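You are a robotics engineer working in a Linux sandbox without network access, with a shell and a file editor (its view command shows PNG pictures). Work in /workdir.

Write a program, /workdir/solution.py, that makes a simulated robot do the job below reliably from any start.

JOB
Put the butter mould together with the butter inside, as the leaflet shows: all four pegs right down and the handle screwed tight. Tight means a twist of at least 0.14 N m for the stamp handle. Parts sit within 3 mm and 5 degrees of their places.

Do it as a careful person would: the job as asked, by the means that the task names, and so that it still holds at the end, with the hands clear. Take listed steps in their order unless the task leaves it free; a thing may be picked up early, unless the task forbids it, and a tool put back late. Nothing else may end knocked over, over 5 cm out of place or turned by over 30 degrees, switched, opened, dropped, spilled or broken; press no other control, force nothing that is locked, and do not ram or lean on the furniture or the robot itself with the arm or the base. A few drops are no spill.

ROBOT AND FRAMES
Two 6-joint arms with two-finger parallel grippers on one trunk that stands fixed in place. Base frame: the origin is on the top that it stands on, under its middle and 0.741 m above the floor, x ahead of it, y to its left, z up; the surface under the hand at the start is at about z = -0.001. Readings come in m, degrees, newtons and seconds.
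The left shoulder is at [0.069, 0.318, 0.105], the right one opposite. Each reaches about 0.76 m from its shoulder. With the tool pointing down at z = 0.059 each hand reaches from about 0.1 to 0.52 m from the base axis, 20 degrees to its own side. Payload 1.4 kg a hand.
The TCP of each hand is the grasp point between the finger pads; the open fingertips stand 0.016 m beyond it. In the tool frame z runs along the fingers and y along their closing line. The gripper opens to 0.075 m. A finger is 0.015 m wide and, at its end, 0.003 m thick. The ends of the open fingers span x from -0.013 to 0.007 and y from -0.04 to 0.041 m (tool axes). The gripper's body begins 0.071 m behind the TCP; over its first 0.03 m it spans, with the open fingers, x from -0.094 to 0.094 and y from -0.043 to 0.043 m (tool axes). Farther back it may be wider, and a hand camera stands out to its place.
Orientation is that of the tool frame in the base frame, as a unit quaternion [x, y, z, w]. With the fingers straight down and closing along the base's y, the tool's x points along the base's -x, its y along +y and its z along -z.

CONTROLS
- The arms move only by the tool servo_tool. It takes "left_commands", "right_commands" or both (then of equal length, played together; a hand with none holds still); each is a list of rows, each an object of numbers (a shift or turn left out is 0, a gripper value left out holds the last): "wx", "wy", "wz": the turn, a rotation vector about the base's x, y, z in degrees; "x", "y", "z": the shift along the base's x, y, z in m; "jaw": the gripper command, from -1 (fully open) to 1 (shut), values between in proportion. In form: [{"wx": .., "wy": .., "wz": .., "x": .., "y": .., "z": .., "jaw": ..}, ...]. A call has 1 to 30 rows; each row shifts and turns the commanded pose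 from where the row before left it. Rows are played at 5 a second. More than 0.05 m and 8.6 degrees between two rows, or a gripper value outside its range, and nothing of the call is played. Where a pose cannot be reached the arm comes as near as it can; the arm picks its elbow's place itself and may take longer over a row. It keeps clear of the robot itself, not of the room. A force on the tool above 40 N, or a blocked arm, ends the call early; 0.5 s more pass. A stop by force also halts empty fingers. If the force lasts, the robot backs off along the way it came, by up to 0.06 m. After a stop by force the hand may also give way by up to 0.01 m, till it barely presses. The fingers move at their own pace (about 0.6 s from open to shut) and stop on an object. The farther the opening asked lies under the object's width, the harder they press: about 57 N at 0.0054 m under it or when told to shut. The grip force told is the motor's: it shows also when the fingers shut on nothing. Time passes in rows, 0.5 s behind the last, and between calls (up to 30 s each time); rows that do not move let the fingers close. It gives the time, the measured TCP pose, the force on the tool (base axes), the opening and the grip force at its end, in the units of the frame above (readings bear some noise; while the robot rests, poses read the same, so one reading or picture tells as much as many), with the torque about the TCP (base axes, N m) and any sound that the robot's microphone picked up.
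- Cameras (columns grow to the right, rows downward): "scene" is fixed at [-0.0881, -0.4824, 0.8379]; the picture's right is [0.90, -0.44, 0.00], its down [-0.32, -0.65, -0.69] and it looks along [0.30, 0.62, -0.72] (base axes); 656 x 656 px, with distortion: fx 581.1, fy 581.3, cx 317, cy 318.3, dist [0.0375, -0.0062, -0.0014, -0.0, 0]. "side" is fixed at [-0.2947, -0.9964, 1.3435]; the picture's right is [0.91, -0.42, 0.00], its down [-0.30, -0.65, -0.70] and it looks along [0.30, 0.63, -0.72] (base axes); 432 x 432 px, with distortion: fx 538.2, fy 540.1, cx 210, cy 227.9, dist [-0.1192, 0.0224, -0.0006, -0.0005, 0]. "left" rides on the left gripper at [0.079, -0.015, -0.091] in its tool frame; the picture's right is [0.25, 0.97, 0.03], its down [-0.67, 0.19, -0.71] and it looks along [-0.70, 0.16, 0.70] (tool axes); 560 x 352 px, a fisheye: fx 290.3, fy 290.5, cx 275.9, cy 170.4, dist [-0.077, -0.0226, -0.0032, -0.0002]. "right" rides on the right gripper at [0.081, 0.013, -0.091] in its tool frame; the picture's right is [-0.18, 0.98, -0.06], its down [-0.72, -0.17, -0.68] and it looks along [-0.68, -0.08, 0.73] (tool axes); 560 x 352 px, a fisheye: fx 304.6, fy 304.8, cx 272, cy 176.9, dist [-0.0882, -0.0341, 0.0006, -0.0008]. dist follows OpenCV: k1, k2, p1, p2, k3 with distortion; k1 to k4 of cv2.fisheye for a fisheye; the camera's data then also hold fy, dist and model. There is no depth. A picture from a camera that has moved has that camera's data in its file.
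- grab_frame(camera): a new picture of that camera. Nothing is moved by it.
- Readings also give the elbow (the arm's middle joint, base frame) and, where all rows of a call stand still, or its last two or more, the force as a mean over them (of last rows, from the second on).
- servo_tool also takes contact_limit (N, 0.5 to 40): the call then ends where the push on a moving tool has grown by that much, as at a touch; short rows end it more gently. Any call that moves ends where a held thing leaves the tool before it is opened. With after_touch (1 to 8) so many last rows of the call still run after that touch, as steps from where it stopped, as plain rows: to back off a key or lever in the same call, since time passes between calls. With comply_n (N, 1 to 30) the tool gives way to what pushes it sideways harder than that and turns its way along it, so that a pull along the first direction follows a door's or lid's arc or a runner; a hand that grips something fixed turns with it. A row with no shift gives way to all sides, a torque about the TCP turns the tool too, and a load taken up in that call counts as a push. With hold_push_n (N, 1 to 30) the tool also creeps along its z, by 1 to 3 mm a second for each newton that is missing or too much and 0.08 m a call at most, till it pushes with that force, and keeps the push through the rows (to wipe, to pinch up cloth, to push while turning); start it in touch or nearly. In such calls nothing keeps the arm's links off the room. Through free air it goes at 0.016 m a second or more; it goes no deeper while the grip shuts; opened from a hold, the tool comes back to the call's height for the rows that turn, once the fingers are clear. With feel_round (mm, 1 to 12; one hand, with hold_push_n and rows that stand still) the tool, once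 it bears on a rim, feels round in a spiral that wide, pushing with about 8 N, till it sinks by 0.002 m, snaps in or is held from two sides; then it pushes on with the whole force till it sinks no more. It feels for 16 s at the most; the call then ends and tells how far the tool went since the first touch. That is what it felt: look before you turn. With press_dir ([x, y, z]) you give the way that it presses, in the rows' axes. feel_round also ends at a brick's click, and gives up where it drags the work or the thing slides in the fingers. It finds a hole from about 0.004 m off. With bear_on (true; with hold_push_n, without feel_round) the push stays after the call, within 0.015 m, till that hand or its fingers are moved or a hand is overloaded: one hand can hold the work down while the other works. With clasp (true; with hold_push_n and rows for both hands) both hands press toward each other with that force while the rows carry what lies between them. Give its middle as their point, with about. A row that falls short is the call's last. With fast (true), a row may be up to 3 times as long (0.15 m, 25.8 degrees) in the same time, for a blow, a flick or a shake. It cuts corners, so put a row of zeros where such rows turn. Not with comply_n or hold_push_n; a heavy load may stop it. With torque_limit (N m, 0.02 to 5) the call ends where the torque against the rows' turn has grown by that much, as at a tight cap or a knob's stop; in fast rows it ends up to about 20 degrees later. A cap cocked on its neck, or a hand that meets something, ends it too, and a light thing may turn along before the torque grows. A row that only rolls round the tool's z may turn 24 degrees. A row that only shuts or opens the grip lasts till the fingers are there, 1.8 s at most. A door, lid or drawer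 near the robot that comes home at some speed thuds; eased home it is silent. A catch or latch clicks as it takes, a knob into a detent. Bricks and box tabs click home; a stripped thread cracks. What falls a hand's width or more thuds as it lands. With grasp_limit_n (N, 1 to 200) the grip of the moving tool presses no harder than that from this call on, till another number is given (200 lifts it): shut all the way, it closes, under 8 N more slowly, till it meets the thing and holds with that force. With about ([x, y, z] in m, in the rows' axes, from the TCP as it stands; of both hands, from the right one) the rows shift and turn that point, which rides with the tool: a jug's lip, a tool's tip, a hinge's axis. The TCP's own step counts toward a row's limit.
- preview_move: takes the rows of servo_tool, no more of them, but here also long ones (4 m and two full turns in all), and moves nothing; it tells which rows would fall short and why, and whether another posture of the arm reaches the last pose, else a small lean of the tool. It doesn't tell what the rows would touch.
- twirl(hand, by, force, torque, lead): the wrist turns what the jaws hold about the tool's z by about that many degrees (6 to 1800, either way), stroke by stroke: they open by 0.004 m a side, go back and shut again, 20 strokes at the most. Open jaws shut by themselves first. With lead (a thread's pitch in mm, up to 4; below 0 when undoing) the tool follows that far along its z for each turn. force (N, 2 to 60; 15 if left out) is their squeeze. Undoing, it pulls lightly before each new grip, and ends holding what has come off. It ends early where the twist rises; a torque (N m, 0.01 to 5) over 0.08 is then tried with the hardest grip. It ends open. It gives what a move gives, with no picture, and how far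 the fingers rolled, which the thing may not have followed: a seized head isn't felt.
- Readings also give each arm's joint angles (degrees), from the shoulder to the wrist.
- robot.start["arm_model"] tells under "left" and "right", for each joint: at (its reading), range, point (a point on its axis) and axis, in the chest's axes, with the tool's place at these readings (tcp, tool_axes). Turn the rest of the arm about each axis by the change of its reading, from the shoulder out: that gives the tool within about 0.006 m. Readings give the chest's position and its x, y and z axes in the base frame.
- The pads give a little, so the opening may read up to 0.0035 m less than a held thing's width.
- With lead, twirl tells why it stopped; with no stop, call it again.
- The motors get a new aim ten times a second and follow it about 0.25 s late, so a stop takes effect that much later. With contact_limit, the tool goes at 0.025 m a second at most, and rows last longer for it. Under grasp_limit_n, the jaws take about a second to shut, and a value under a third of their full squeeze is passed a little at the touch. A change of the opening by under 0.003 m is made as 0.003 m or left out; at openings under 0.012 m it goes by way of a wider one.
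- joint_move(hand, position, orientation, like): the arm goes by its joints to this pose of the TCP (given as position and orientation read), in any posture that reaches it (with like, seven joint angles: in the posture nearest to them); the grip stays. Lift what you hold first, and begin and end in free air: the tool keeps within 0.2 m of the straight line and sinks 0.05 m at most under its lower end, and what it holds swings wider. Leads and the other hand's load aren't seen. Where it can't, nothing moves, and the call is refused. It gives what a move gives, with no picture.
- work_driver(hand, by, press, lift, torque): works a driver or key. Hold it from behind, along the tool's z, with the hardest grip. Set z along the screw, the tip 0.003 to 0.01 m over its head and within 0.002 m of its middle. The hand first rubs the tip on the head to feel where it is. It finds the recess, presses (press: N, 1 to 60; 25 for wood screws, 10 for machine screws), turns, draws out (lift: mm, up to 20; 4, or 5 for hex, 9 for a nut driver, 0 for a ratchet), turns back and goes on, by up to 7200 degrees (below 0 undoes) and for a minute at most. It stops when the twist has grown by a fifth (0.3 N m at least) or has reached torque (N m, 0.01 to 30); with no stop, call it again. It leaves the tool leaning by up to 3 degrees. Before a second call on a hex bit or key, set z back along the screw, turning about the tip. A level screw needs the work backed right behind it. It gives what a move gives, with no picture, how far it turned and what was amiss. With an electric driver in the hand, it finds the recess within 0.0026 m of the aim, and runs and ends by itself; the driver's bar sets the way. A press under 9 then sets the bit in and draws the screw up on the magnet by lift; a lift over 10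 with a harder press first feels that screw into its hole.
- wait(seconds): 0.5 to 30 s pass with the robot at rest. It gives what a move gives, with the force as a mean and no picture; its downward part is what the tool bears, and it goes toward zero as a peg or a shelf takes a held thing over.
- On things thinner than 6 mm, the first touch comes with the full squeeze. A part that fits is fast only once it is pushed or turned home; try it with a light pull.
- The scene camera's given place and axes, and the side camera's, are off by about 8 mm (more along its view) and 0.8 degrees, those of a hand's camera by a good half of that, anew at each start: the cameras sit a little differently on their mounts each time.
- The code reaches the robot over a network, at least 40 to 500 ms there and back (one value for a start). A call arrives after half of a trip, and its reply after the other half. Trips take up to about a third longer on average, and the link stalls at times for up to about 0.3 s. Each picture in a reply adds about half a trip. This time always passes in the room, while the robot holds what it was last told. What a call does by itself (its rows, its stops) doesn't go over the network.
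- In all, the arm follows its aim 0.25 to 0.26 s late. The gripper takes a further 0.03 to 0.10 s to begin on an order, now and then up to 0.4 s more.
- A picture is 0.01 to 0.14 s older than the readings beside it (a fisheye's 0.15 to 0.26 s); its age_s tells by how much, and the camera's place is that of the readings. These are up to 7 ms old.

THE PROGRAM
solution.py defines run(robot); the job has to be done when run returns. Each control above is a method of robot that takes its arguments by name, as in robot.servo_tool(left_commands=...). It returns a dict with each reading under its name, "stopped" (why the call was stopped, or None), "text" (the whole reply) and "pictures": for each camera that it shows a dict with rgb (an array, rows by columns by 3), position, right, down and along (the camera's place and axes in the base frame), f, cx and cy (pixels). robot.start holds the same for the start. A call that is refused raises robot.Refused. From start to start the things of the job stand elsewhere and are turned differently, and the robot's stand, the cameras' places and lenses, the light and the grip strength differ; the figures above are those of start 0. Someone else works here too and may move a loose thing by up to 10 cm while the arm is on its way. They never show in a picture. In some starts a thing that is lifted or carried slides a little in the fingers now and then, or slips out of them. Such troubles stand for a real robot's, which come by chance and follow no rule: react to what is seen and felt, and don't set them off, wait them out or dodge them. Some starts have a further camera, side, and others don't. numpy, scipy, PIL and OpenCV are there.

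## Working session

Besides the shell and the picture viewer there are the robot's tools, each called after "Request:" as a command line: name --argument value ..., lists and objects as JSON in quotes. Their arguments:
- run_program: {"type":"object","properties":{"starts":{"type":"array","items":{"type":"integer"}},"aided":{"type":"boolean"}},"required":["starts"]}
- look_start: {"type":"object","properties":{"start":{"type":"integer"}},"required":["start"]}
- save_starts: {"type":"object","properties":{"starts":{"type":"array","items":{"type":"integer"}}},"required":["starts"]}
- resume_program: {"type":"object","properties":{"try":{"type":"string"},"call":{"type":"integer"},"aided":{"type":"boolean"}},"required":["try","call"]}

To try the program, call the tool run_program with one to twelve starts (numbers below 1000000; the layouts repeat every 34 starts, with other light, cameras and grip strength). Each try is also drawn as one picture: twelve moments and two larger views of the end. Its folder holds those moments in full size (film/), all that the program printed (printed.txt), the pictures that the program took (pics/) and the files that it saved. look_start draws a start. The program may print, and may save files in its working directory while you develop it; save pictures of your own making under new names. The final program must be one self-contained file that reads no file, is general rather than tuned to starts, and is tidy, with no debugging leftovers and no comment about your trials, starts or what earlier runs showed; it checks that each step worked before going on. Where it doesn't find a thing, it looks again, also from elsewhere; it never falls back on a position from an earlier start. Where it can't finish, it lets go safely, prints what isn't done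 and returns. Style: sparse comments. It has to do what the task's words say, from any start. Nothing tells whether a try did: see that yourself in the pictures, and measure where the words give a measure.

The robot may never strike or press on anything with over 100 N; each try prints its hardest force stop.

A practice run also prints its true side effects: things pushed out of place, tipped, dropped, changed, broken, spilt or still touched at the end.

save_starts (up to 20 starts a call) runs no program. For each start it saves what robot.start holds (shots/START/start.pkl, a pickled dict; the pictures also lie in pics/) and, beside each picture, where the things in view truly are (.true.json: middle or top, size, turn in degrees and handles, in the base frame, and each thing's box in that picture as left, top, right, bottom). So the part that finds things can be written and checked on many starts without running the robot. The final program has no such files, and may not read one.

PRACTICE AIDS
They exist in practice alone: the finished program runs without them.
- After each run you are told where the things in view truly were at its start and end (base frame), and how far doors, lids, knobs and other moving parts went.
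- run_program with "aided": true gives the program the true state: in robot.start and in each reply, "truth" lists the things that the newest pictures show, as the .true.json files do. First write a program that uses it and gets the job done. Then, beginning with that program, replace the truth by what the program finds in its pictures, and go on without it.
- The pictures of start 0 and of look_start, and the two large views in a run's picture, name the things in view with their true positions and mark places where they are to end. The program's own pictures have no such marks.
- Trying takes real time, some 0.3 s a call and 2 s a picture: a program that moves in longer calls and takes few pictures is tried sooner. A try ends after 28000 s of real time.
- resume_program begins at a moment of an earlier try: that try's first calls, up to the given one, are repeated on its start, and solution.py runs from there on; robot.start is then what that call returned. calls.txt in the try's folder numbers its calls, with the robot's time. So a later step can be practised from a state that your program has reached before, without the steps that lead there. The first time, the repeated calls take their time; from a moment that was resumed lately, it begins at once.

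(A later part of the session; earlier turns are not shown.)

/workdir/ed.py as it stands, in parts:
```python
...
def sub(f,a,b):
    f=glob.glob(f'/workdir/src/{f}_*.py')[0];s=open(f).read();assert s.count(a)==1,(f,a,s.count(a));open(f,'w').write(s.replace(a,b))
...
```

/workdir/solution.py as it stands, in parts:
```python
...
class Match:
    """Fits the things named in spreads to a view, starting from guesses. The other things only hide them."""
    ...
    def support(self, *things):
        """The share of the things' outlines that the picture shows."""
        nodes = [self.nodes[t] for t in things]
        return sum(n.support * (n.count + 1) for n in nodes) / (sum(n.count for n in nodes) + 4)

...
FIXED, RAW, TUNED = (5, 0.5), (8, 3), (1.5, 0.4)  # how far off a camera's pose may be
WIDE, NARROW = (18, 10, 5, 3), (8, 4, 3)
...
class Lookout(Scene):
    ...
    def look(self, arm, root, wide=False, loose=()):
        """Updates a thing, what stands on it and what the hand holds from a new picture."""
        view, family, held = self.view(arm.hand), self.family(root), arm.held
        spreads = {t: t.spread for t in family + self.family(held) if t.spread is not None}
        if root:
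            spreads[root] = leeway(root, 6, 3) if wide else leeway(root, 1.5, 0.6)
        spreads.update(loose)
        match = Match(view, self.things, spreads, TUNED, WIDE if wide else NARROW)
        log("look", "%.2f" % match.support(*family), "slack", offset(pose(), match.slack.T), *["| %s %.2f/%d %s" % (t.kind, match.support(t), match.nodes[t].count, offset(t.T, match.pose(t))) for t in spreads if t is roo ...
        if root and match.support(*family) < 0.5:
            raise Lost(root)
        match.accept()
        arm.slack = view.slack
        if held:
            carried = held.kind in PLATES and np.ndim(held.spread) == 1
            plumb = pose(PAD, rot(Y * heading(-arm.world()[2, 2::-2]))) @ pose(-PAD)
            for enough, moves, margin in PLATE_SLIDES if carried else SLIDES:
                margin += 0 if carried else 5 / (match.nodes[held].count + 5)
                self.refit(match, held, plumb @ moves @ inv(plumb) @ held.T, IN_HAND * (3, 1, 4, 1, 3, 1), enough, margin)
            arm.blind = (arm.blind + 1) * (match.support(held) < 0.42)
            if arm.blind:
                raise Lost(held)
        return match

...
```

```bash
cd /workdir && cat src/k_plan.py; cat sum.sh dv.sh
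```

```text
# ---------------------------------------------------------------- choosing a hand and a grasp

ASKEW = 100  # the cost of a grasp that is only good for moving a part to a better place


def holds(points, tilts, skews=(0,), cost=0, swing=0):
    """Grasps at points of a part, the better points first, tilted about the closing line and skewed across it."""
    return [(pose(point, rot(X * skew) @ rot(Z * swing)), tilt, cost + rank / 2 + (point[0] / 45) ** 4 + abs(skew) / 3)
            for rank, point in enumerate(points) for skew in skews for tilt in tilts]


class Handling:
    """How a kind of part is taken. Grasps are tool poses in the part's frame; turns leave the part as it is."""

    def __init__(self, kind, size, weight, draw, options, symmetry=180, tilt=(0, 20), flip=None):
        self.kind, self.size, self.weight, self.draw, self.symmetry = kind, size, weight, draw, symmetry
        flips = [pose()] + ([pose(Z * flip, rot(X * 180))] if flip else [])
        self.turns = np.array([F @ turn(Z * a) for F in flips for a in range(0, 360, symmetry)])
        grasps, costs = [], []
        for turned, (T, lean, cost) in itertools.product(self.turns, options):
            end_on = np.exp(-((lean + 42) / 16) ** 2) * (symmetry < 180)  # the camera looks along a round part
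            grasps.append(turned @ T @ pose(R=rot(Y * lean) @ DOWN) @ pose(-PAD))
            costs.append(cost + ((lean - tilt[0]) / tilt[1]) ** 2 + 8 * end_on)
        self.grasps, self.costs = np.array(grasps), np.array(costs)
        self.widths = np.resize([self.width(grasp) for grasp in grasps[:len(options)]], len(grasps))

    def width(self, grasp):
        """The opening at which the fingers meet the part."""
        between = np.mgrid[-4:5:4, -36.5:37, -4:5:4].reshape(3, -1).T
        return 2 * abs(between[SHAPES[self.kind].distance(apply(grasp, PAD + between)) < 0, 1]).max() + 1


EDGEWISE = (holds([(x, -4.5, 32) for x in (35, 10, 47, -25)], (0, 15, 30), [90], ASKEW)
            + holds([(x, -7, 32) for x in (35, 10, 47, -25)], (0, -20, -40), [90], ASKEW + 2))
BY_TENON = holds([(72, -3, 32), (78, -5, 32)], range(-40, 61, 20), [90], ASKEW + 6)
BY_MORTISES = holds([(0, -5, z) for z in (31, 33)], (0, -15, 15), [90], ASKEW + 14, 90)
BY_STUD = [hold for swing in range(0, 180, 30) for hold in holds([(0, 0, 26.5)], range(-50, 31, 10), swing=swing)]
BY_FLANKS = holds([(x, 0, z) for z in (4, 0) for x in (-25, 25)], (130, 140, 150, 180), cost=ASKEW)
CROSSWISE = [hold for x, tilts in ((4, (90, 110, 130)), (-4, [-90]), (-6.3, (-110, -130)))
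             for hold in holds([(x, 0, z) for z in (50, 38, 63)], tilts, cost=ASKEW)]
HANDLING = {how.kind: how for how in (
    Handling("long side", 14, 0.8, 16, holds([(-18, 0, 44), (5, 0, 44), (30, 0, 44), (-44, 0, 48), (-66, 0, 36)],
                                             range(-60, 41, 10)) + EDGEWISE + BY_TENON, flip=64),
    Handling("end piece", 12, 0.55, 16, holds([(-8, 0, 47), (-16, 0, 50), (4, 0, 48)], range(-60, 31, 10))
             + holds([(56, 0, 50), (-56, 0, 52)], range(-60, 31, 10), cost=4) + EDGEWISE + BY_MORTISES, flip=64),
    Handling("peg", 14, 0.05, 34, holds([(0, 0, 60)], range(-60, 41, 10)) + holds([(6.3, 0, 57)], (50, 60), cost=3)
             + holds([(-2.5, 0, 55)], (-50, -60, -68), cost=3) + CROSSWISE, 30, tilt=(-2, 16)),
    Handling("peg holder", 50, 2, 4, holds([(x, 0, 26) for x in (0, -46, 46)], range(-30, 31, 10))),
    Handling("butter", 52, 2.2, 10, holds([(0, 0, 35)], range(-50, 31, 10))
             + holds([(0, 0, 27)], range(-50, 31, 10), (-10, 10, -20, 20), ASKEW)
             + holds([(12, -6, 22)], (0, 20, 40), [90], ASKEW), tilt=(-10, 9), flip=44),
    Handling("stamp", 12, 0.6, 10, BY_STUD + BY_FLANKS, tilt=(0, 17)),
    Handling("handle", 34, 0.2, 10, holds([(0, 0, 36)], range(-135, 136, 5))
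             + holds([(0, 0, 36)], range(-135, 136, 5), (-25, 25, -45, 45), ASKEW), 30, tilt=(0, 45)))}

# For each kind: how far out it meets the rim, how well it is aimed, how it may lie once seated, and how it has to.
FITS = {
    "long side": (11.5, (0.9, 0.5, 1.2, 1.5, 1, 0.4), (3, 0.7, 0.1, 0.3, 0.1, 0.6), (6, 2.5, 2, 3, 2, 2.5)),
    "end piece": (34, (1.5, 0.8, 0.5, 0.6, 1.5, 0.7), (3, 0.8, 0.1, 0.1, 0.3, 1.5), (2.5, 2.5, 2, 2, 3, 3)),
    "peg": (30, (0.5, 0.5, 1, 1.2, 1.2, 10), (0.5, 0.5, 0.2, 1, 1, 0), (2.5, 2.5, 2, 5, 5, 180)),
    "butter": (54, (0.6, 0.5, 2, 1, 1.2, 1), (1.5, 1.5, 0.2, 0.2, 0.2, 1.5), (6, 6, 4, 6, 5, 6)),
    "stamp": (10, (0.5, 0.6, 1.2, 1.5, 1.2, 0.5), (1.5, 1.5, 0.2, 0.3, 0.3, 2), (3.5, 3.5, 2.5, 4, 3, 4.5)),
    "handle": (5.5, (0.5, 0.5, 1, 1.5, 1.5, 10), (0.5, 0.5, 0.5, 1, 1, 0), (2.5, 2.5, 3, 6, 6, 180)),
    "table": (0, (4, 4, 2, 2, 2, 6), None, None),
}
LOWEST_EYE = {"end piece": 115, "handle": 80}  # from lower down the camera does not show the fit
AIMS = np.mgrid[-4.5:4.6:0.25, -3:3.1:0.25].reshape(2, -1).T  # along and across the line of sight


class Seat:
    """A place for a kind of part on a base, or on the table. The part comes from the side that way points to."""

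    def __init__(self, kind, base, T, way=Z, part=None):
        self.kind, self.base, self.T, self.way, self.part = kind, base, T, way, part
        self.rim, self.aim, self.spread, self.allowed = FITS[kind if base else "table"]
        self.root, self.via, self.filled = base and base.root(), self, False
        self.bias = np.zeros(3)  # what touch has shown the pictures to be off by
        self.beyond = 2.5 if way[2] else 3.5  # how far past the seat a push is aimed
        self.outward = X * np.sign(T[0, 3]) * (kind == "peg" and base is not None)  # away from the end piece
        self.blocked = []  # where the part has met the rim
        self.fall = 40 if base and kind == "butter" else 0  # the fingers do not fit in beside the butter

    def frame(self):
        return self.base.world() if self.base else pose()

    def tool(self, shift, lean=0 * Z):
        return self.frame() @ pose(self.T[:3, 3] + self.bias + shift, rot(lean) @ self.T[:3, :3]) @ inv(self.part.T)

    def miss(self):
        T = inv(self.frame()) @ self.part.world()
        return np.r_[T[:3, 3] - self.T[:3, 3], rotvec(T[:3, :3] @ self.T[:3, :3].T)]

    def out(self):
        return self.miss()[:3] @ self.way

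    def aside(self):
        return self.miss()[:3] - self.way * self.out() - self.bias

    def entered(self):
        upright, twisted = norm(self.miss()[3:5]) < 12, HANDLING[self.kind].symmetry == 180 and abs(self.miss()[5]) > 20
        return -8 < self.out() < max(self.rim - 3, 3.3) and norm(self.aside()) < 7 and upright and not twisted

    def back_out(self, gap):
        self.part.parent.line(self.tool(self.way * (self.rim + gap)), 3, False)

    def sight(self):
        """From the hand's camera to the part that the hand holds."""
        arm = self.part.parent
        return (self.part.world() - arm.world() @ arm.mount)[:3, 3] @ self.frame()[:3, :3]

    def likeliest(self):
        """The best aim that is left. The pictures are least sure along the line of sight."""
        across, scale = unit(np.cross(self.way, self.sight())), 0.4 if self.fall else 1
        aims = scale * AIMS @ (np.cross(across, self.way), across)
        odds = np.exp(-0.5 * norm(AIMS / (2.1, 1.2)) ** 2) * (aims[:, 2] > -0.5)
        for spot in self.blocked:
            odds *= 1 - 0.7 * np.exp(-(norm(aims - spot) / 1.5 / scale) ** 4)
        return aims[odds.argmax()]

    def drifts(self):
        """The poses to which a side or an end piece may have slid."""
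        if self.kind == "long side":
            return [pose(X * shift) @ self.T for shift in range(-36, 37, 6)]
        return [pose(self.way * shift) @ self.T @ turn(Z * yaw) for shift in range(0, 31, 6) for yaw in (0, -6, 6)]

    def snagged(self):
        """The butter tips in the fingers where an end of it meets the rim. The aim then shifts away from that end."""
        tipped = np.sign(self.miss()[4]) if self.fall and abs(self.miss()[4]) > 6 else 0
        self.bias[0] = np.clip(self.bias[0] + 1.8 * tipped, -3.6, 3.6)
        return tipped != 0


def from_feet(points):
    """How far points are from the feet of the arms and of the pole."""
    return np.min([norm((points - foot)[..., :2]) for foot in (Z, *FOOT.values())], 0)


def edgewise(grasp):
    return abs(grasp[..., 2, 1]) > 0.9


class Planner(Lookout):
    def __init__(self, robot):
        super().__init__(robot)
        self.daring = 0  # how much of its margin round things the hand gives up

    def strains(self, arm, part, tools, shifts, opening, beside=None):
        """The cost of each tool pose, moved through these shifts; infinite where it cannot be done."""
        cost, most = np.zeros(len(tools)), min(1 + self.daring / 2, 4) if part.kind == "butter" else 4
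        postures = [arm.solve(pose(shift) @ tools) for shift in shifts]
        for q in postures:
            spare = arm.spare(q)
            lean = (0.5 - spare[:, 3]).clip(0, most)  # leaning the tool a little relieves the wrist
            spare = (spare + np.outer(lean, np.eye(6)[3])) / (6, 6, 6, 3, 10, 6)
            strain = ((2 - spare).clip(0) ** 2).sum(1) / 2 + (q[:, 4] / 45) ** 2 + 4 * lean
            cost += np.where(spare.min(1) > 0.15, strain, np.inf)
        beside = self.other(arm).parking if beside is None else beside
        for q, margin in zip(postures + [None], (0, 0, 10)):
            able = np.isfinite(cost)
            if able.any():
                q = q[able] if not margin else arm.reach(lifted(tools[able], 60))
                room = self.clearance(arm, q, opening, [part], beside=beside) - margin + self.daring
                cramped = (1 - arm.own_room(q, *arm.balls(q, opening)) / 25).clip(0) ** 2 * 8
                cost[able] += np.where(room > 0, (1 - room / 6).clip(0) ** 2 * 4 + cramped, np.inf)
        return cost / len(shifts)

    def grasps(self, arm, part, at, beside=None):
        """The different grasps by which an arm can take a part from a pose, and their costs."""
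        how = HANDLING[part.kind]
        tools, openings = at @ how.grasps, how.widths + 8
        usable = (abs(tools[:, 2, 1]) < (0.88 if how.symmetry == 180 else 0.35)) & (tools[:, 2, 2] < -0.3)
        cost = np.full(len(tools), np.inf)
        for opening in np.unique(openings[usable]):
            chosen = usable & (openings == opening)
            cost[chosen] = self.strains(arm, part, tools[chosen], [0 * Z, how.draw * Z], opening, beside)
        alike = (cost + how.costs).reshape(len(how.turns), -1)
        best = (alike.argmin(0) * alike.shape[1] + np.arange(alike.shape[1]))[np.isfinite(alike.min(0))]
        return how.grasps[best], alike.ravel()[best]

    def carry(self, arm, part, grasps, costs, seat):
        """The cheapest way for one arm to bring a part to a seat: cost, grasp, the part's turn."""
        how, frame = HANDLING[part.kind], seat.frame()
        if not len(grasps):
            return np.inf, None, None
        tools = (frame @ seat.T @ how.turns[:, None] @ grasps).reshape(-1, 4, 4)
        shifts = np.outer((seat.fall, seat.rim + 4), frame[:3, :3] @ seat.way)
        cost = self.strains(arm, part, tools, shifts, how.size + 6)
        if seat.outward.any():  # a peg has to pass over the end piece
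            q = arm.solve(pose(Z * 56) @ tools)
            cost -= arm.spare(q)[:, 3].clip(None, 0) * np.where(q[:, 1] < -20, 1.2, 0.3)
        if seat.base:
            cost[(tools @ arm.mount)[:, 2, 3] < LOWEST_EYE.get(part.kind, 0)] = np.inf
        cost = cost.reshape(len(how.turns), -1) + np.where(edgewise(grasps), np.inf, costs * (1 if seat.base else 0.3))
        if not np.isfinite(cost.min()):
            return np.inf, None, None
        turned, grasp = np.unravel_index(cost.argmin(), cost.shape)
        far = norm(FOOT[arm.hand] - tools[0, :3, 3])
        unsteady = far / 300 + (max(far - 380, 0) / 40) ** 2 * (seat.fall > 0)
        return cost.min() + unsteady, grasps[grasp], how.turns[turned]

    def direct(self, part, at, seat):
        """The cheapest way for either arm to bring a part from a pose to a seat: cost, grasp, arm."""
        options = [(*self.carry(arm, part, *self.grasps(arm, part, at), seat)[:2], arm) for arm in self.tuned]
        cost, grasp, arm = min(options, key=first)
        return cost if cost < ASKEW else np.inf, grasp, arm

    def allot(self, seats):
        """Shares out the loose parts among seats of a kind so that none is hard to do. Gives the first seat's."""
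        parts = [t for t in self.things if t.kind == seats[0].kind and t.root() is not self.board]
        if len(parts) == 1:
            return parts[0]
        costs = np.array([[min(self.direct(part, part.world(), seat)[0], 50) for part in parts] for seat in seats])
        return parts[linear_sum_assignment(costs ** 2)[1][0]]

    def free_spots(self, part, count=8):
        spots = np.mgrid[140:500:30, -330:331:30, 0:1].reshape(3, -1).T.astype(float)
        room = self.distance(spots + Z * 10, [part], table=False) - part.shape.radius
        room = np.minimum(room, from_feet(spots) - 170)
        merit = np.where(room > 8, np.minimum(room, 60) - norm(spots - (300, 0, 0)) / 8, -np.inf)
        for _ in range(count):
            if np.isfinite(merit.max()):
                yield spots[merit.argmax()]
                merit[norm(spots - spots[merit.argmax()]) < 85] = -np.inf

    def stopover(self, part, choices, seat):
        """The best place on the table for changing the grasp, given each arm's grasps: cost, grasp, arm, place."""
        best = np.inf, None, None, None
        for spot, rest in itertools.product(self.free_spots(part), RESTS[part.kind]):
            for yaw in range(0, HANDLING[part.kind].symmetry if rest[2, 2] > 0.9 else 360, 30):
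                place = Seat(part.kind, None, flat(*spot, yaw) @ rest, part=part)
                cost, grasp, arm = min(((*self.carry(arm, part, *hold, place)[:2], arm) for arm, hold in choices.items()),
                                       key=first)
                if cost < best[0]:
                    cost += min(1.5 * self.direct(part, place.T, seat)[0], 60 + norm(spot - (300, 0, 0)) / 10)
                if cost < best[0]:
                    best = cost, grasp, arm, place
        return best

    def meeting(self, giver, seat):
        """The best posture in which to hold out a part to the other hand, and that hand's grasp."""
        part, taker, best = giver.held, self.other(giver), (np.inf, None, None)
        turns = attitudes(itertools.product((0, -35, 35, 180, -145, 145), (0, -30, 30, -65, 65), range(0, 360, 30)))
        places = np.array([pose((x, y, 210), R) @ pose(-part.shape.centre) for R in turns for x in (230, 330) for y in (-90, 0, 90)])
        postures = giver.solve(places @ inv(part.T))
        for k in np.flatnonzero(giver.spare(postures).min(1) > 8) if taker in self.tuned else ():
            effort = (postures[k, 4] / 45) ** 2 + 3 * abs(places[k, 2, 0])
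            if effort < best[0] and self.clearance(giver, postures[[k]], 75, load=giver.cargo(), beside=taker.parking) > 35:
                grasps, costs = self.grasps(taker, part, places[k], postures[k])
                costs = costs + effort
                if costs.min(initial=ASKEW) < min(best[0], ASKEW):
                    onward = self.carry(taker, part, grasps, costs, seat)[:2], (costs.min() + 25, grasps[costs.argmin()])
                    best = min([best] + [(*option, postures[k]) for option in onward], key=first)
        return best[2], best[1]
for d in runs/$1; do echo "${d#runs/} $(grep VERDICT $d/dev.txt | sed -E 's/.*VERDICT//; s/(side|piece|peg|block|stamp|handle) //g')"; grep -E "TROUBLE|LOST|thud|MEET|NUDGE|RESULT.*False|TAKEN|Traceback|passed its|leant|struck" $d/dev.txt | sed -E 's/ +/ /g; s/ [0-9]+s p[0-9]+ m[0-9]+//; s/SAYS servo_tool//' | cut -c1-${2:-52} | tr '\n' ';' | cut -c1-${3:-600}; echo; done | grep -v '^$'
# dv.sh RUN from to [width]
awk -v a=$2 -v b=$3 '{n=substr($1,2)+0; if(n>=a&&n<=b) print}' runs/$1/dev.txt | grep -vE "${5:-  push|CHECKPOINT}|N.\] None" | sed -E 's/ +/ /g; s/\[ /[/g; s/ \]/]/g; s/ [0-9]+s p/ p/' | cut -c1-${4:-200}
```

```bash
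cd /workdir && cp -r src src_039b && python3 - <<'E'
from ed import *
sub('i','''        match = Match(view, self.things, spreads, TUNED, WIDE if wide else NARROW)
''','''        matches = [Match(view, self.things, spreads, TUNED, reaches) for reaches in [WIDE] * wide + [NARROW]]
        match = max(matches, key=lambda match: match.support(*family))
''')
E
grep -n "self.look(" src/*.py | grep -v "True)" | cut -c1-150; python3 build.py && python3 -c "import solution" && wc solution.py; cat src/e_arm.py
```

```text
src/m_job.py:26:            match = self.look(arm, part.root(), wide)
src/m_job.py:145:        self.look(giver, None)
src/m_job.py:202:            self.look(arm, seat.root)
src/m_job.py:214:                    self.look(arm, seat.root)
src/m_job.py:225:            self.look(arm, seat.root)
src/m_job.py:269:            self.look(arm, seat.root, not seat.fall)
src/m_job.py:301:            match = self.look(arm, self.board, True, {part: spread})
src/m_job.py:469:            match = self.look(arm, self.board, True, {s.part: (0.5, 0.5, 2, 1, 1, 0) for s in self.seats[4:8]})
2508 lines
  2508  15807 126618 solution.py


# ---------------------------------------------------------------- one arm

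LAG = np.array([0.4, 0.95, 0.9, 0.75, 0.75, 0.65])  # a moving joint trails its command by this much
BREAKAWAY = np.array([0.5, 1.0, 1.0, 0.85, 0.8, 0.6])
PLAY = np.array([0.17, 0.06, 0.02, 0.02, 0.05, 0.04])
MOST_LEAD = np.array([1, 1, 1, 5, 5, 2])
STIFFNESS = np.array([80, 80, 80, 10, 10, 10]) * RAD
SHY = 5.0  # how far an arm keeps from the robot's body, until the controller asks for more
TUCKED = np.array([0, -14, -14, -8, 0, 0.0])
REST = np.array([0, 25.4, -16.3, -8.4, 0, 0])  # the posture in which the position reads true

# An arm's errors by row: joint zeros, sag per N m, sine and cosine terms, foot, tool, reading at rest.
ERROR_MEAN = np.array([[0, 0, 0, 0, 0, 0], [0, 0.03, 0.02, 0.23, 0.05, 0], [0, 0, 0, 0, 0, 0], [0, 0, 0, 0, 0, 0],
                       [0, 0, 5, 0, -0.5, 0], [0, 0, 0, 0, 0, 0], [0, 0, -5, 0, 0, 0]])
ERROR_SPREAD = np.array([[1, 1.5, 1.5, 4, 4, 4], [0, 0.05, 0.05, 0.15, 0.15, 0], [0.7] * 6, [0.7] * 6,
                         [2, 2, 6, 0.5, 0.6, 0], [0.6, 0.6, 0.6, 0.2, 0.2, 0.2], [2, 2, 6, 0, 0, 0]])

# Balls (x, y, z, radius) that cover a finger, the rest of the hand, and the links by their number.
FINGER_BALLS = np.array([(2.5, 1, 12, 3), (-5.5, 1.5, 10, 3), (1, 2.5, 2, 4.5), (-12, 3, 2, 4), (0, 4, -11, 5.5),
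                         (-21, 4, -7, 4.5), (-30, 6, -17, 6), (-3, 8, -30, 9), (-41, 9, -31, 9), (-55, 13, -48, 12),
                         (-85, 13, -60, 12), (-6, 13, -56, 12), (-30, 13, -52, 12)])
HAND_BALLS = np.array([(x, y, -84, 25) for x in (-18, -70) for y in (-40, 0, 40)]
                      + [(-44, 0, -115, 36), (-44, 0, -160, 38), (10, 0, -118, 14), (45, 0, -110, 16)])
LINK_BALLS = [(3, (68, 0, 0), 46), (3, (0, 0, 74), 48), (2, (-70, 0, 0), 42), (2, (-140, 0, 0), 42),
              (2, (-200, 0, -10), 50), (1, (0, 0, 0), 52), (1, (0, 0, -70), 42), (1, (0, 0, -130), 36),
              (1, (0, 0, -190), 40), (0, (0, 0, 0), 48), (0, (-20, 0, -60), 48)]


class Trouble(Exception):
    pass


class Lost(Trouble):
    def __init__(self, thing):
        super().__init__(f"the {thing.kind} is not where it was")
        self.thing = thing


def upward(tool):
    """The steepest way along the pads."""
    return unit(Z - tool[..., :3, 1] * tool[..., 2:3, 1])


def lifted(tool, by):
    tool = tool.copy()
    tool[..., :3, 3] += by * upward(tool)
    return tool


def true_pose(hand, errors, q):
    zero, sag, sine, cosine, foot, tool, _ = errors
    q = q + zero + sag * weight_torques(hand, q) + sine * np.sin(q * RAD) + cosine * (np.cos(q * RAD) - 1)
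    return pose(FOOT[hand]) @ twist(foot) @ pose(-FOOT[hand]) @ forward(hand, q) @ twist(tool)


def reading_shift(hand, errors):
    return (true_pose(hand, errors, REST) - forward(hand, REST))[:3, 3] + errors[6, :3]


class Arm:
    """Poses are in the base frame, shifted so that the table's top is at z = 0."""

    def __init__(self, robot, hand):
        self.robot, self.hand = robot, hand
        self.outward = 1 if hand == "left" else -1
        self.parking = TUCKED + (65 * self.outward, 0, 0, 0, 0, 0)
        self.errors = ERROR_MEAN
        self.slack = pose()  # what the latest picture adds to the model
        self.way = np.zeros(6)  # where each joint stands in its play
        self.doubt = np.full(6, 0.1)  # variance of the command as it is known here
        self.shy = SHY
        self.aloof = 30.0  # how far it keeps from the other arm's links
        self.load = self.grip_width = 0.0
        self.held = self.mount = None
        self.blind = 0  # how many pictures in a row have not shown what is held
        self.note(robot.start)
        self.command = self.read

    def note(self, reply):
        self.reply = reply
        position, orientation, width = [reply[f"{self.hand}_{name}"] for name in ("position", "orientation", "width")]
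        self.read = pose(np.multiply(position, 1000), Rotation.from_quat(orientation).as_matrix())
        self.width, self.torque = width * 1000, reply[f"{self.hand}_torque"][2]
        self.squeeze = reply[f"{self.hand}_grasp_force"]
        self.shift = reading_shift(self.hand, self.errors)
        self.motors = self.angles(self.read)

    def angles(self, read):
        return inverse(self.hand, pose(-self.shift) @ read)

    @property
    def q(self):
        return self.motors - PLAY * self.way

    def place(self, q):
        return self.slack @ true_pose(self.hand, self.errors, q)

    def world(self):
        return self.place(self.q)

    def solve(self, T):
        zero = self.errors[0]
        q = inverse(self.hand, T) - zero
        for _ in range(3):
            q = inverse(self.hand, T @ np.linalg.inv(self.place(q)) @ forward(self.hand, q + zero)) - zero
        return q

    def reading(self, q):
        return pose(self.shift) @ forward(self.hand, q)

    def spare(self, q):
        """How far the joints are from their ends. The controller checks them for the pose as read, too."""
        both = np.array([q, inverse(self.hand, self.reading(q))])
        return np.minimum(both - LOW, HIGH - both).min(0)

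    def bounded(self, q):
        ends = LOW - (1, 1, 4, 1, 1, 1), HIGH + 1
        return self.angles(forward(self.hand, inverse(self.hand, self.reading(np.clip(q, *ends))).clip(*ends)))

    def reach(self, T):
        """Like solve, but leans the tool outward or draws it inward where the wrist or the elbow is at its end."""
        T, tip = T.copy(), self.held.T[:3, 3] if self.held else PAD
        q = self.solve(T)
        pinned = ((q[..., 1:2] + 30) / 12).clip(0, 1)  # close to the foot, the tip cannot keep its place
        for _ in range(12):
            elbow, wrist = (0.5 - self.spare(q)[..., 2:4]).clip(0, 20).T
            if max(elbow.max(), wrist.max()) < 0.3:
                break
            swing, before = spin(Z, q[..., 0]), T[..., :3, :3] @ tip
            T[..., :3, :3] = swing @ spin(Y, -0.6 * wrist) @ spin(Z, -q[..., 0]) @ T[..., :3, :3]
            T[..., :3, 3] += pinned * (before - T[..., :3, :3] @ tip) + swing[..., 0] * (elbow * np.sign(q[..., 2]))[..., None]
            q = self.solve(T)
        return q

    def jacobian(self, tip):
        """Motion of a point of the tool for one degree of each joint."""
        places, axes, _ = joint_lines(self.hand, self.q + self.errors[0])
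        return np.vstack([np.cross(axes, apply(self.world(), tip) - places).T * RAD, axes.T])

    def strain(self, force):
        """How far the command has to lead the joints for the tool to exert a force."""
        return force @ self.jacobian(PAD)[:3] / RAD / 1000 / STIFFNESS

    def balls(self, q, width):
        fingers = [(FINGER_BALLS + (0, width / 2, 0, 0)) * (1, side, 1, 1) for side in SIGNS]
        local = np.vstack(fingers + [HAND_BALLS, np.r_[apply(self.mount, -8 * Z), 20]])
        tool = self.place(q)
        links = skeleton(self.hand, q + self.errors[0])
        centres = [local[:, :3] @ tool[:, :3, :3].swapaxes(1, 2) + tool[:, None, :3, 3]]
        centres += [(links[:, i, :3] @ np.r_[at, 1])[:, None] for i, at, _ in LINK_BALLS]
        return np.concatenate(centres, 1), np.r_[local[:, 3], [r for *_, r in LINK_BALLS]]

    def own_room(self, q, centres, radii):
        """How far the arm's balls are from the stand and from its own links. The controller also shuns the feet."""
        hand = slice(0, -len(LINK_BALLS))
        links = norm(centres[:, hand, None] - centres[:, None, -5:]) - radii[hand, None] - radii[-5:]
        stand = STAND.distance(centres[:, :-2]) - radii[:-2]
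        feet = norm(self.reading(q)[:, None, :3, 3] - list(FOOT.values())) - 102
        return np.min([links.min((1, 2)), stand.min(1), feet.min(1)], 0) - self.shy

    def cargo(self):
        return apply(self.held.T, self.held.shape.outposts) if self.held else None

    def calibrate(self, sightings, board, spread):
        """Fits the errors to tool poses seen from the board. Returns the board's pose and their misfits."""
        reads, ways, seen, weights = [np.array(a) for a in zip(*sightings)]

        def unpack(x):
            return ERROR_MEAN + ERROR_SPREAD * x[3:].reshape(-1, 6), board @ flat(*x[:2] * spread, 0, x[2] * spread / 5)

        def misfit(x):
            errors, placed = unpack(x)
            q = inverse(self.hand, pose(-reading_shift(self.hand, errors)) @ reads) - PLAY * ways
            D = np.linalg.inv(placed @ seen) @ true_pose(self.hand, errors, q)
            return np.r_[np.einsum("nij,nj->ni", weights, np.c_[D[:, :3, 3], rotvec(D[:, :3, :3])]).ravel(), x]

        result = least_squares(misfit, np.zeros(3 + ERROR_MEAN.size), method="lm", ftol=1e-3)
        self.errors, board = unpack(result.x)
        self.slack = pose()
        self.note(self.reply)
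        return board, norm(result.fun[:6 * len(reads)].reshape(-1, 6))

    def servo(self, rows, **options):
        before = self.motors
        self.note(self.robot.servo_tool(**{f"{self.hand}_commands": rows}, **options))
        self.way = (self.way + (self.motors - before) / 0.17).clip(-1, 1)
        done = not self.reply["stopped"] and "short" not in self.reply["text"]
        if "robot's body" in self.reply["text"]:
            self.shy += np.clip(self.own_room(self.q[None], *self.balls(self.q[None], self.width))[0] + 4, 0, 20)
        self.aloof += 6 * ("meet the other arm" in self.reply["text"])
        if not done:
            self.command, self.doubt = self.read, np.full(6, 0.1 if self.reply["stopped"] else 4.0)
            if not self.reply["stopped"]:
                self.reset()
        if self.held and (self.width < self.grip_width / 2 or self.squeeze < 1):
            raise Lost(self.let_go())
        return done

    def reset(self):
        """A row that fell short leaves the command unknown. A move by the joints sets it anew."""
        with contextlib.suppress(self.robot.Refused):
            place = {name: self.reply[f"{self.hand}_{name}"] for name in ("position", "orientation")}
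            self.note(self.robot.joint_move(hand=self.hand, **place))
            self.doubt = np.full(6, 0.3)

    def play(self, joints, **options):
        """Commands these joint angles, a row each. Tells whether all were played."""
        rows, poses = [], [self.command]
        for T in self.reading(self.bounded(joints)):
            step = np.r_[T[:3, 3] - poses[-1][:3, 3], rotvec(T[:3, :3] @ poses[-1][:3, :3].T)]
            count = int(max(norm(step[:3]) / 48, norm(step[3:]) / 8.4)) + 1
            step /= count
            for rest in range(count - 1, -1, -1):
                rows.append(dict(zip(("x", "y", "z", "wx", "wy", "wz"), np.r_[step[:3] / 1000, step[3:]].tolist())))
                poses.append(pose(T[:3, 3] - rest * step[:3], rot(-rest * step[3:]) @ T[:3, :3]))
        for row in range(0, len(rows), 30):
            self.command = poses[min(row + 30, len(rows))]
            if not self.servo(rows[row:row + 30], **options):
                return False
        return True

    def follow(self, path, pace=30.0, free=True, urge=0.0, **options):
        """Moves through joint angles at pace mm a row, leading each joint by its friction."""
        if self.spare(np.array(path)).min() < -12:
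            raise Trouble("the arm does not reach there")
        corners = np.vstack([self.q, path])
        tools = forward(self.hand, corners)
        steps = []
        for a, b, A, B in zip(corners, corners[1:], tools, tools[1:]):
            d = offset(A, B)
            count = int(max(norm(d[:3]), 4.2 * norm(d[3:]), 4.2 * abs(b - a).max()) / pace) + 1
            steps += list(np.linspace(a, b, count + 1)[1:])
        anchor, lead, run, joints = corners[0], np.zeros(6), np.zeros(6), []
        for q in self.bounded(steps):
            moved = (q - anchor) * (abs(q - anchor) > 0.12)
            run = np.where(moved * run < 0, 0, run) + moved
            anchor, lead = anchor + moved, np.sign(run) * (LAG + PLAY)
            joints += [q + lead] if joints else [corners[0] + lead, q + lead]
        carry = self.strain(Z * self.load)
        if not self.play(np.array(joints + joints[-1:]) + carry + urge, **options):
            return False
        self.way = np.where(abs(run) > 0.8, np.sign(run), self.way)
        if free and self.q[2] > -40:
            most = 0.4 + 2 * np.sqrt(self.doubt)
            surplus = (self.angles(self.command) - self.motors - np.sign(run) * LAG - carry).clip(-most, most)
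            gain = self.doubt / (self.doubt + 0.06) * (abs(run) > 1.1 + most)
            self.command = self.reading(self.angles(self.command) - gain * surplus)
            self.doubt = self.doubt * (1 - gain) + 0.001
            self.surplus = surplus * (gain > 0)  #DEV
        return True

    def line(self, goal, pace=6.0, free=True):
        start = self.world()
        d = offset(start, goal)
        shares = np.linspace(0, 1, int(max(norm(d[:3]), 3 * norm(d[3:])) / pace * 1.1) + 2)[1:]
        return self.follow(self.reach(np.array([start @ twist(d * s) for s in shares])), 1.5 * pace, free)

    def push(self, goal, pace, patience):
        """Works toward a pose in touch with things. Joints that fall behind are led farther."""
        start, urge = self.world(), np.zeros(6)
        d, way = offset(start, goal), unit((goal - start)[:3, 3])
        for share in np.linspace(0, 1, int(norm(d[:3]) / pace) + 2)[1:]:
            aim = start @ twist(d * share)
            q = self.solve(aim)
            for _ in range(patience):
                if not self.follow([q], 3, False, urge):
                    return False
                urge = (urge + 0.8 * (q - self.q) * (abs(q - self.q) > 0.3)).clip(-MOST_LEAD, MOST_LEAD)
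                log("  push", self.miss(aim, PAD), urge, self.reply[self.hand + "_force"])  #DEV
                if (aim - self.world())[:3, 3] @ way < 2.2:
                    break
            else:
                return False
        return True

    def dip(self, tip, depth):
        """The turn of the shoulder that lowers a point of the tool. One joint alone moves it smoothly."""
        return np.eye(6)[1] * depth / -self.jacobian(tip)[2, 1]

    def step(self, change, urge=0.0):
        """Turns some joints by a little. The others are left unstrained, so that their friction holds them."""
        way = np.sign(change)
        aim = np.where(way != 0, self.q + change + way * (BREAKAWAY + PLAY), self.motors)
        aim = aim + self.strain(Z * self.load) + urge
        return self.play(np.array([(self.angles(self.command) + aim) / 2, aim, aim, aim]))

    def relax(self):
        self.step(np.zeros(6))

    def miss(self, goal, tip):
        T = self.world()
        return np.r_[apply(goal, tip) - apply(T, tip), rotvec(goal[:3, :3] @ T[:3, :3].T)]

    def settle(self, goal, tolerance, tip=(0, 0, 0), axes=np.eye(3), tries=8):
        """Brings a point of the tool within a tolerance along and about some axes, moving as few joints as will do."""
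        scale = np.kron(np.eye(2), axes.T) / np.asarray(tolerance, float)[:, None]
        urge = np.zeros(6)
        for tried in range(tries + 3):
            miss, J = scale @ self.miss(goal, tip), scale @ self.jacobian(tip)
            if abs(miss).max() < (1 if tried < tries else 2.5):
                break
            options, spare = [], self.spare(self.q).clip(0)
            ends = np.where(self.q < (LOW + HIGH) / 2, (-spare, HIGH - self.q), (LOW - self.q, spare))
            for chosen in list(itertools.product((0, 1), repeat=6))[1:]:
                A = J * chosen
                change = np.linalg.solve(A.T @ A + 0.02 * np.eye(6), A.T @ miss)
                change = change.clip(*ends) * chosen
                options.append((norm(miss - A @ change) ** 2 + 0.15 ** 2 * (A * A).sum(), change))
            before, change = self.q, min(options, key=first)[1]
            if not self.step(change, urge):
                break
            short = before + change - self.q
            urge = (urge + 0.5 * short * (abs(short) > 0.25)).clip(-0.7, 0.7)

    def open(self, width=75.0, rows=2, **options):
        self.servo([{"jaw": float(np.clip(1 - width / 37.5, -1, 1))}] * rows, **options)

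    def grip(self, force=200, width=0.0):
        self.open(width, 4, grasp_limit_n=force)
        self.grip_width = self.width

    def grip_softly(self, width):
        """The opening bounds the squeeze, since the force limit may be passed at the touch."""
        wide = min(self.width, width + 12)
        for under in (1.1, 1.4, 1.7, 1.9, 2.1, 2.4, 3, 4):
            self.open(wide)
            self.grip(3.5, width - under)
            log("soft", self.width, self.squeeze)  #DEV
            if self.squeeze > 3.4:
                return

    def let_go(self):
        part, self.held, self.load, self.blind = self.held, None, 0.0, 0
        if part and part.parent is self:
            part.rest(None, part.world())
        return part
```

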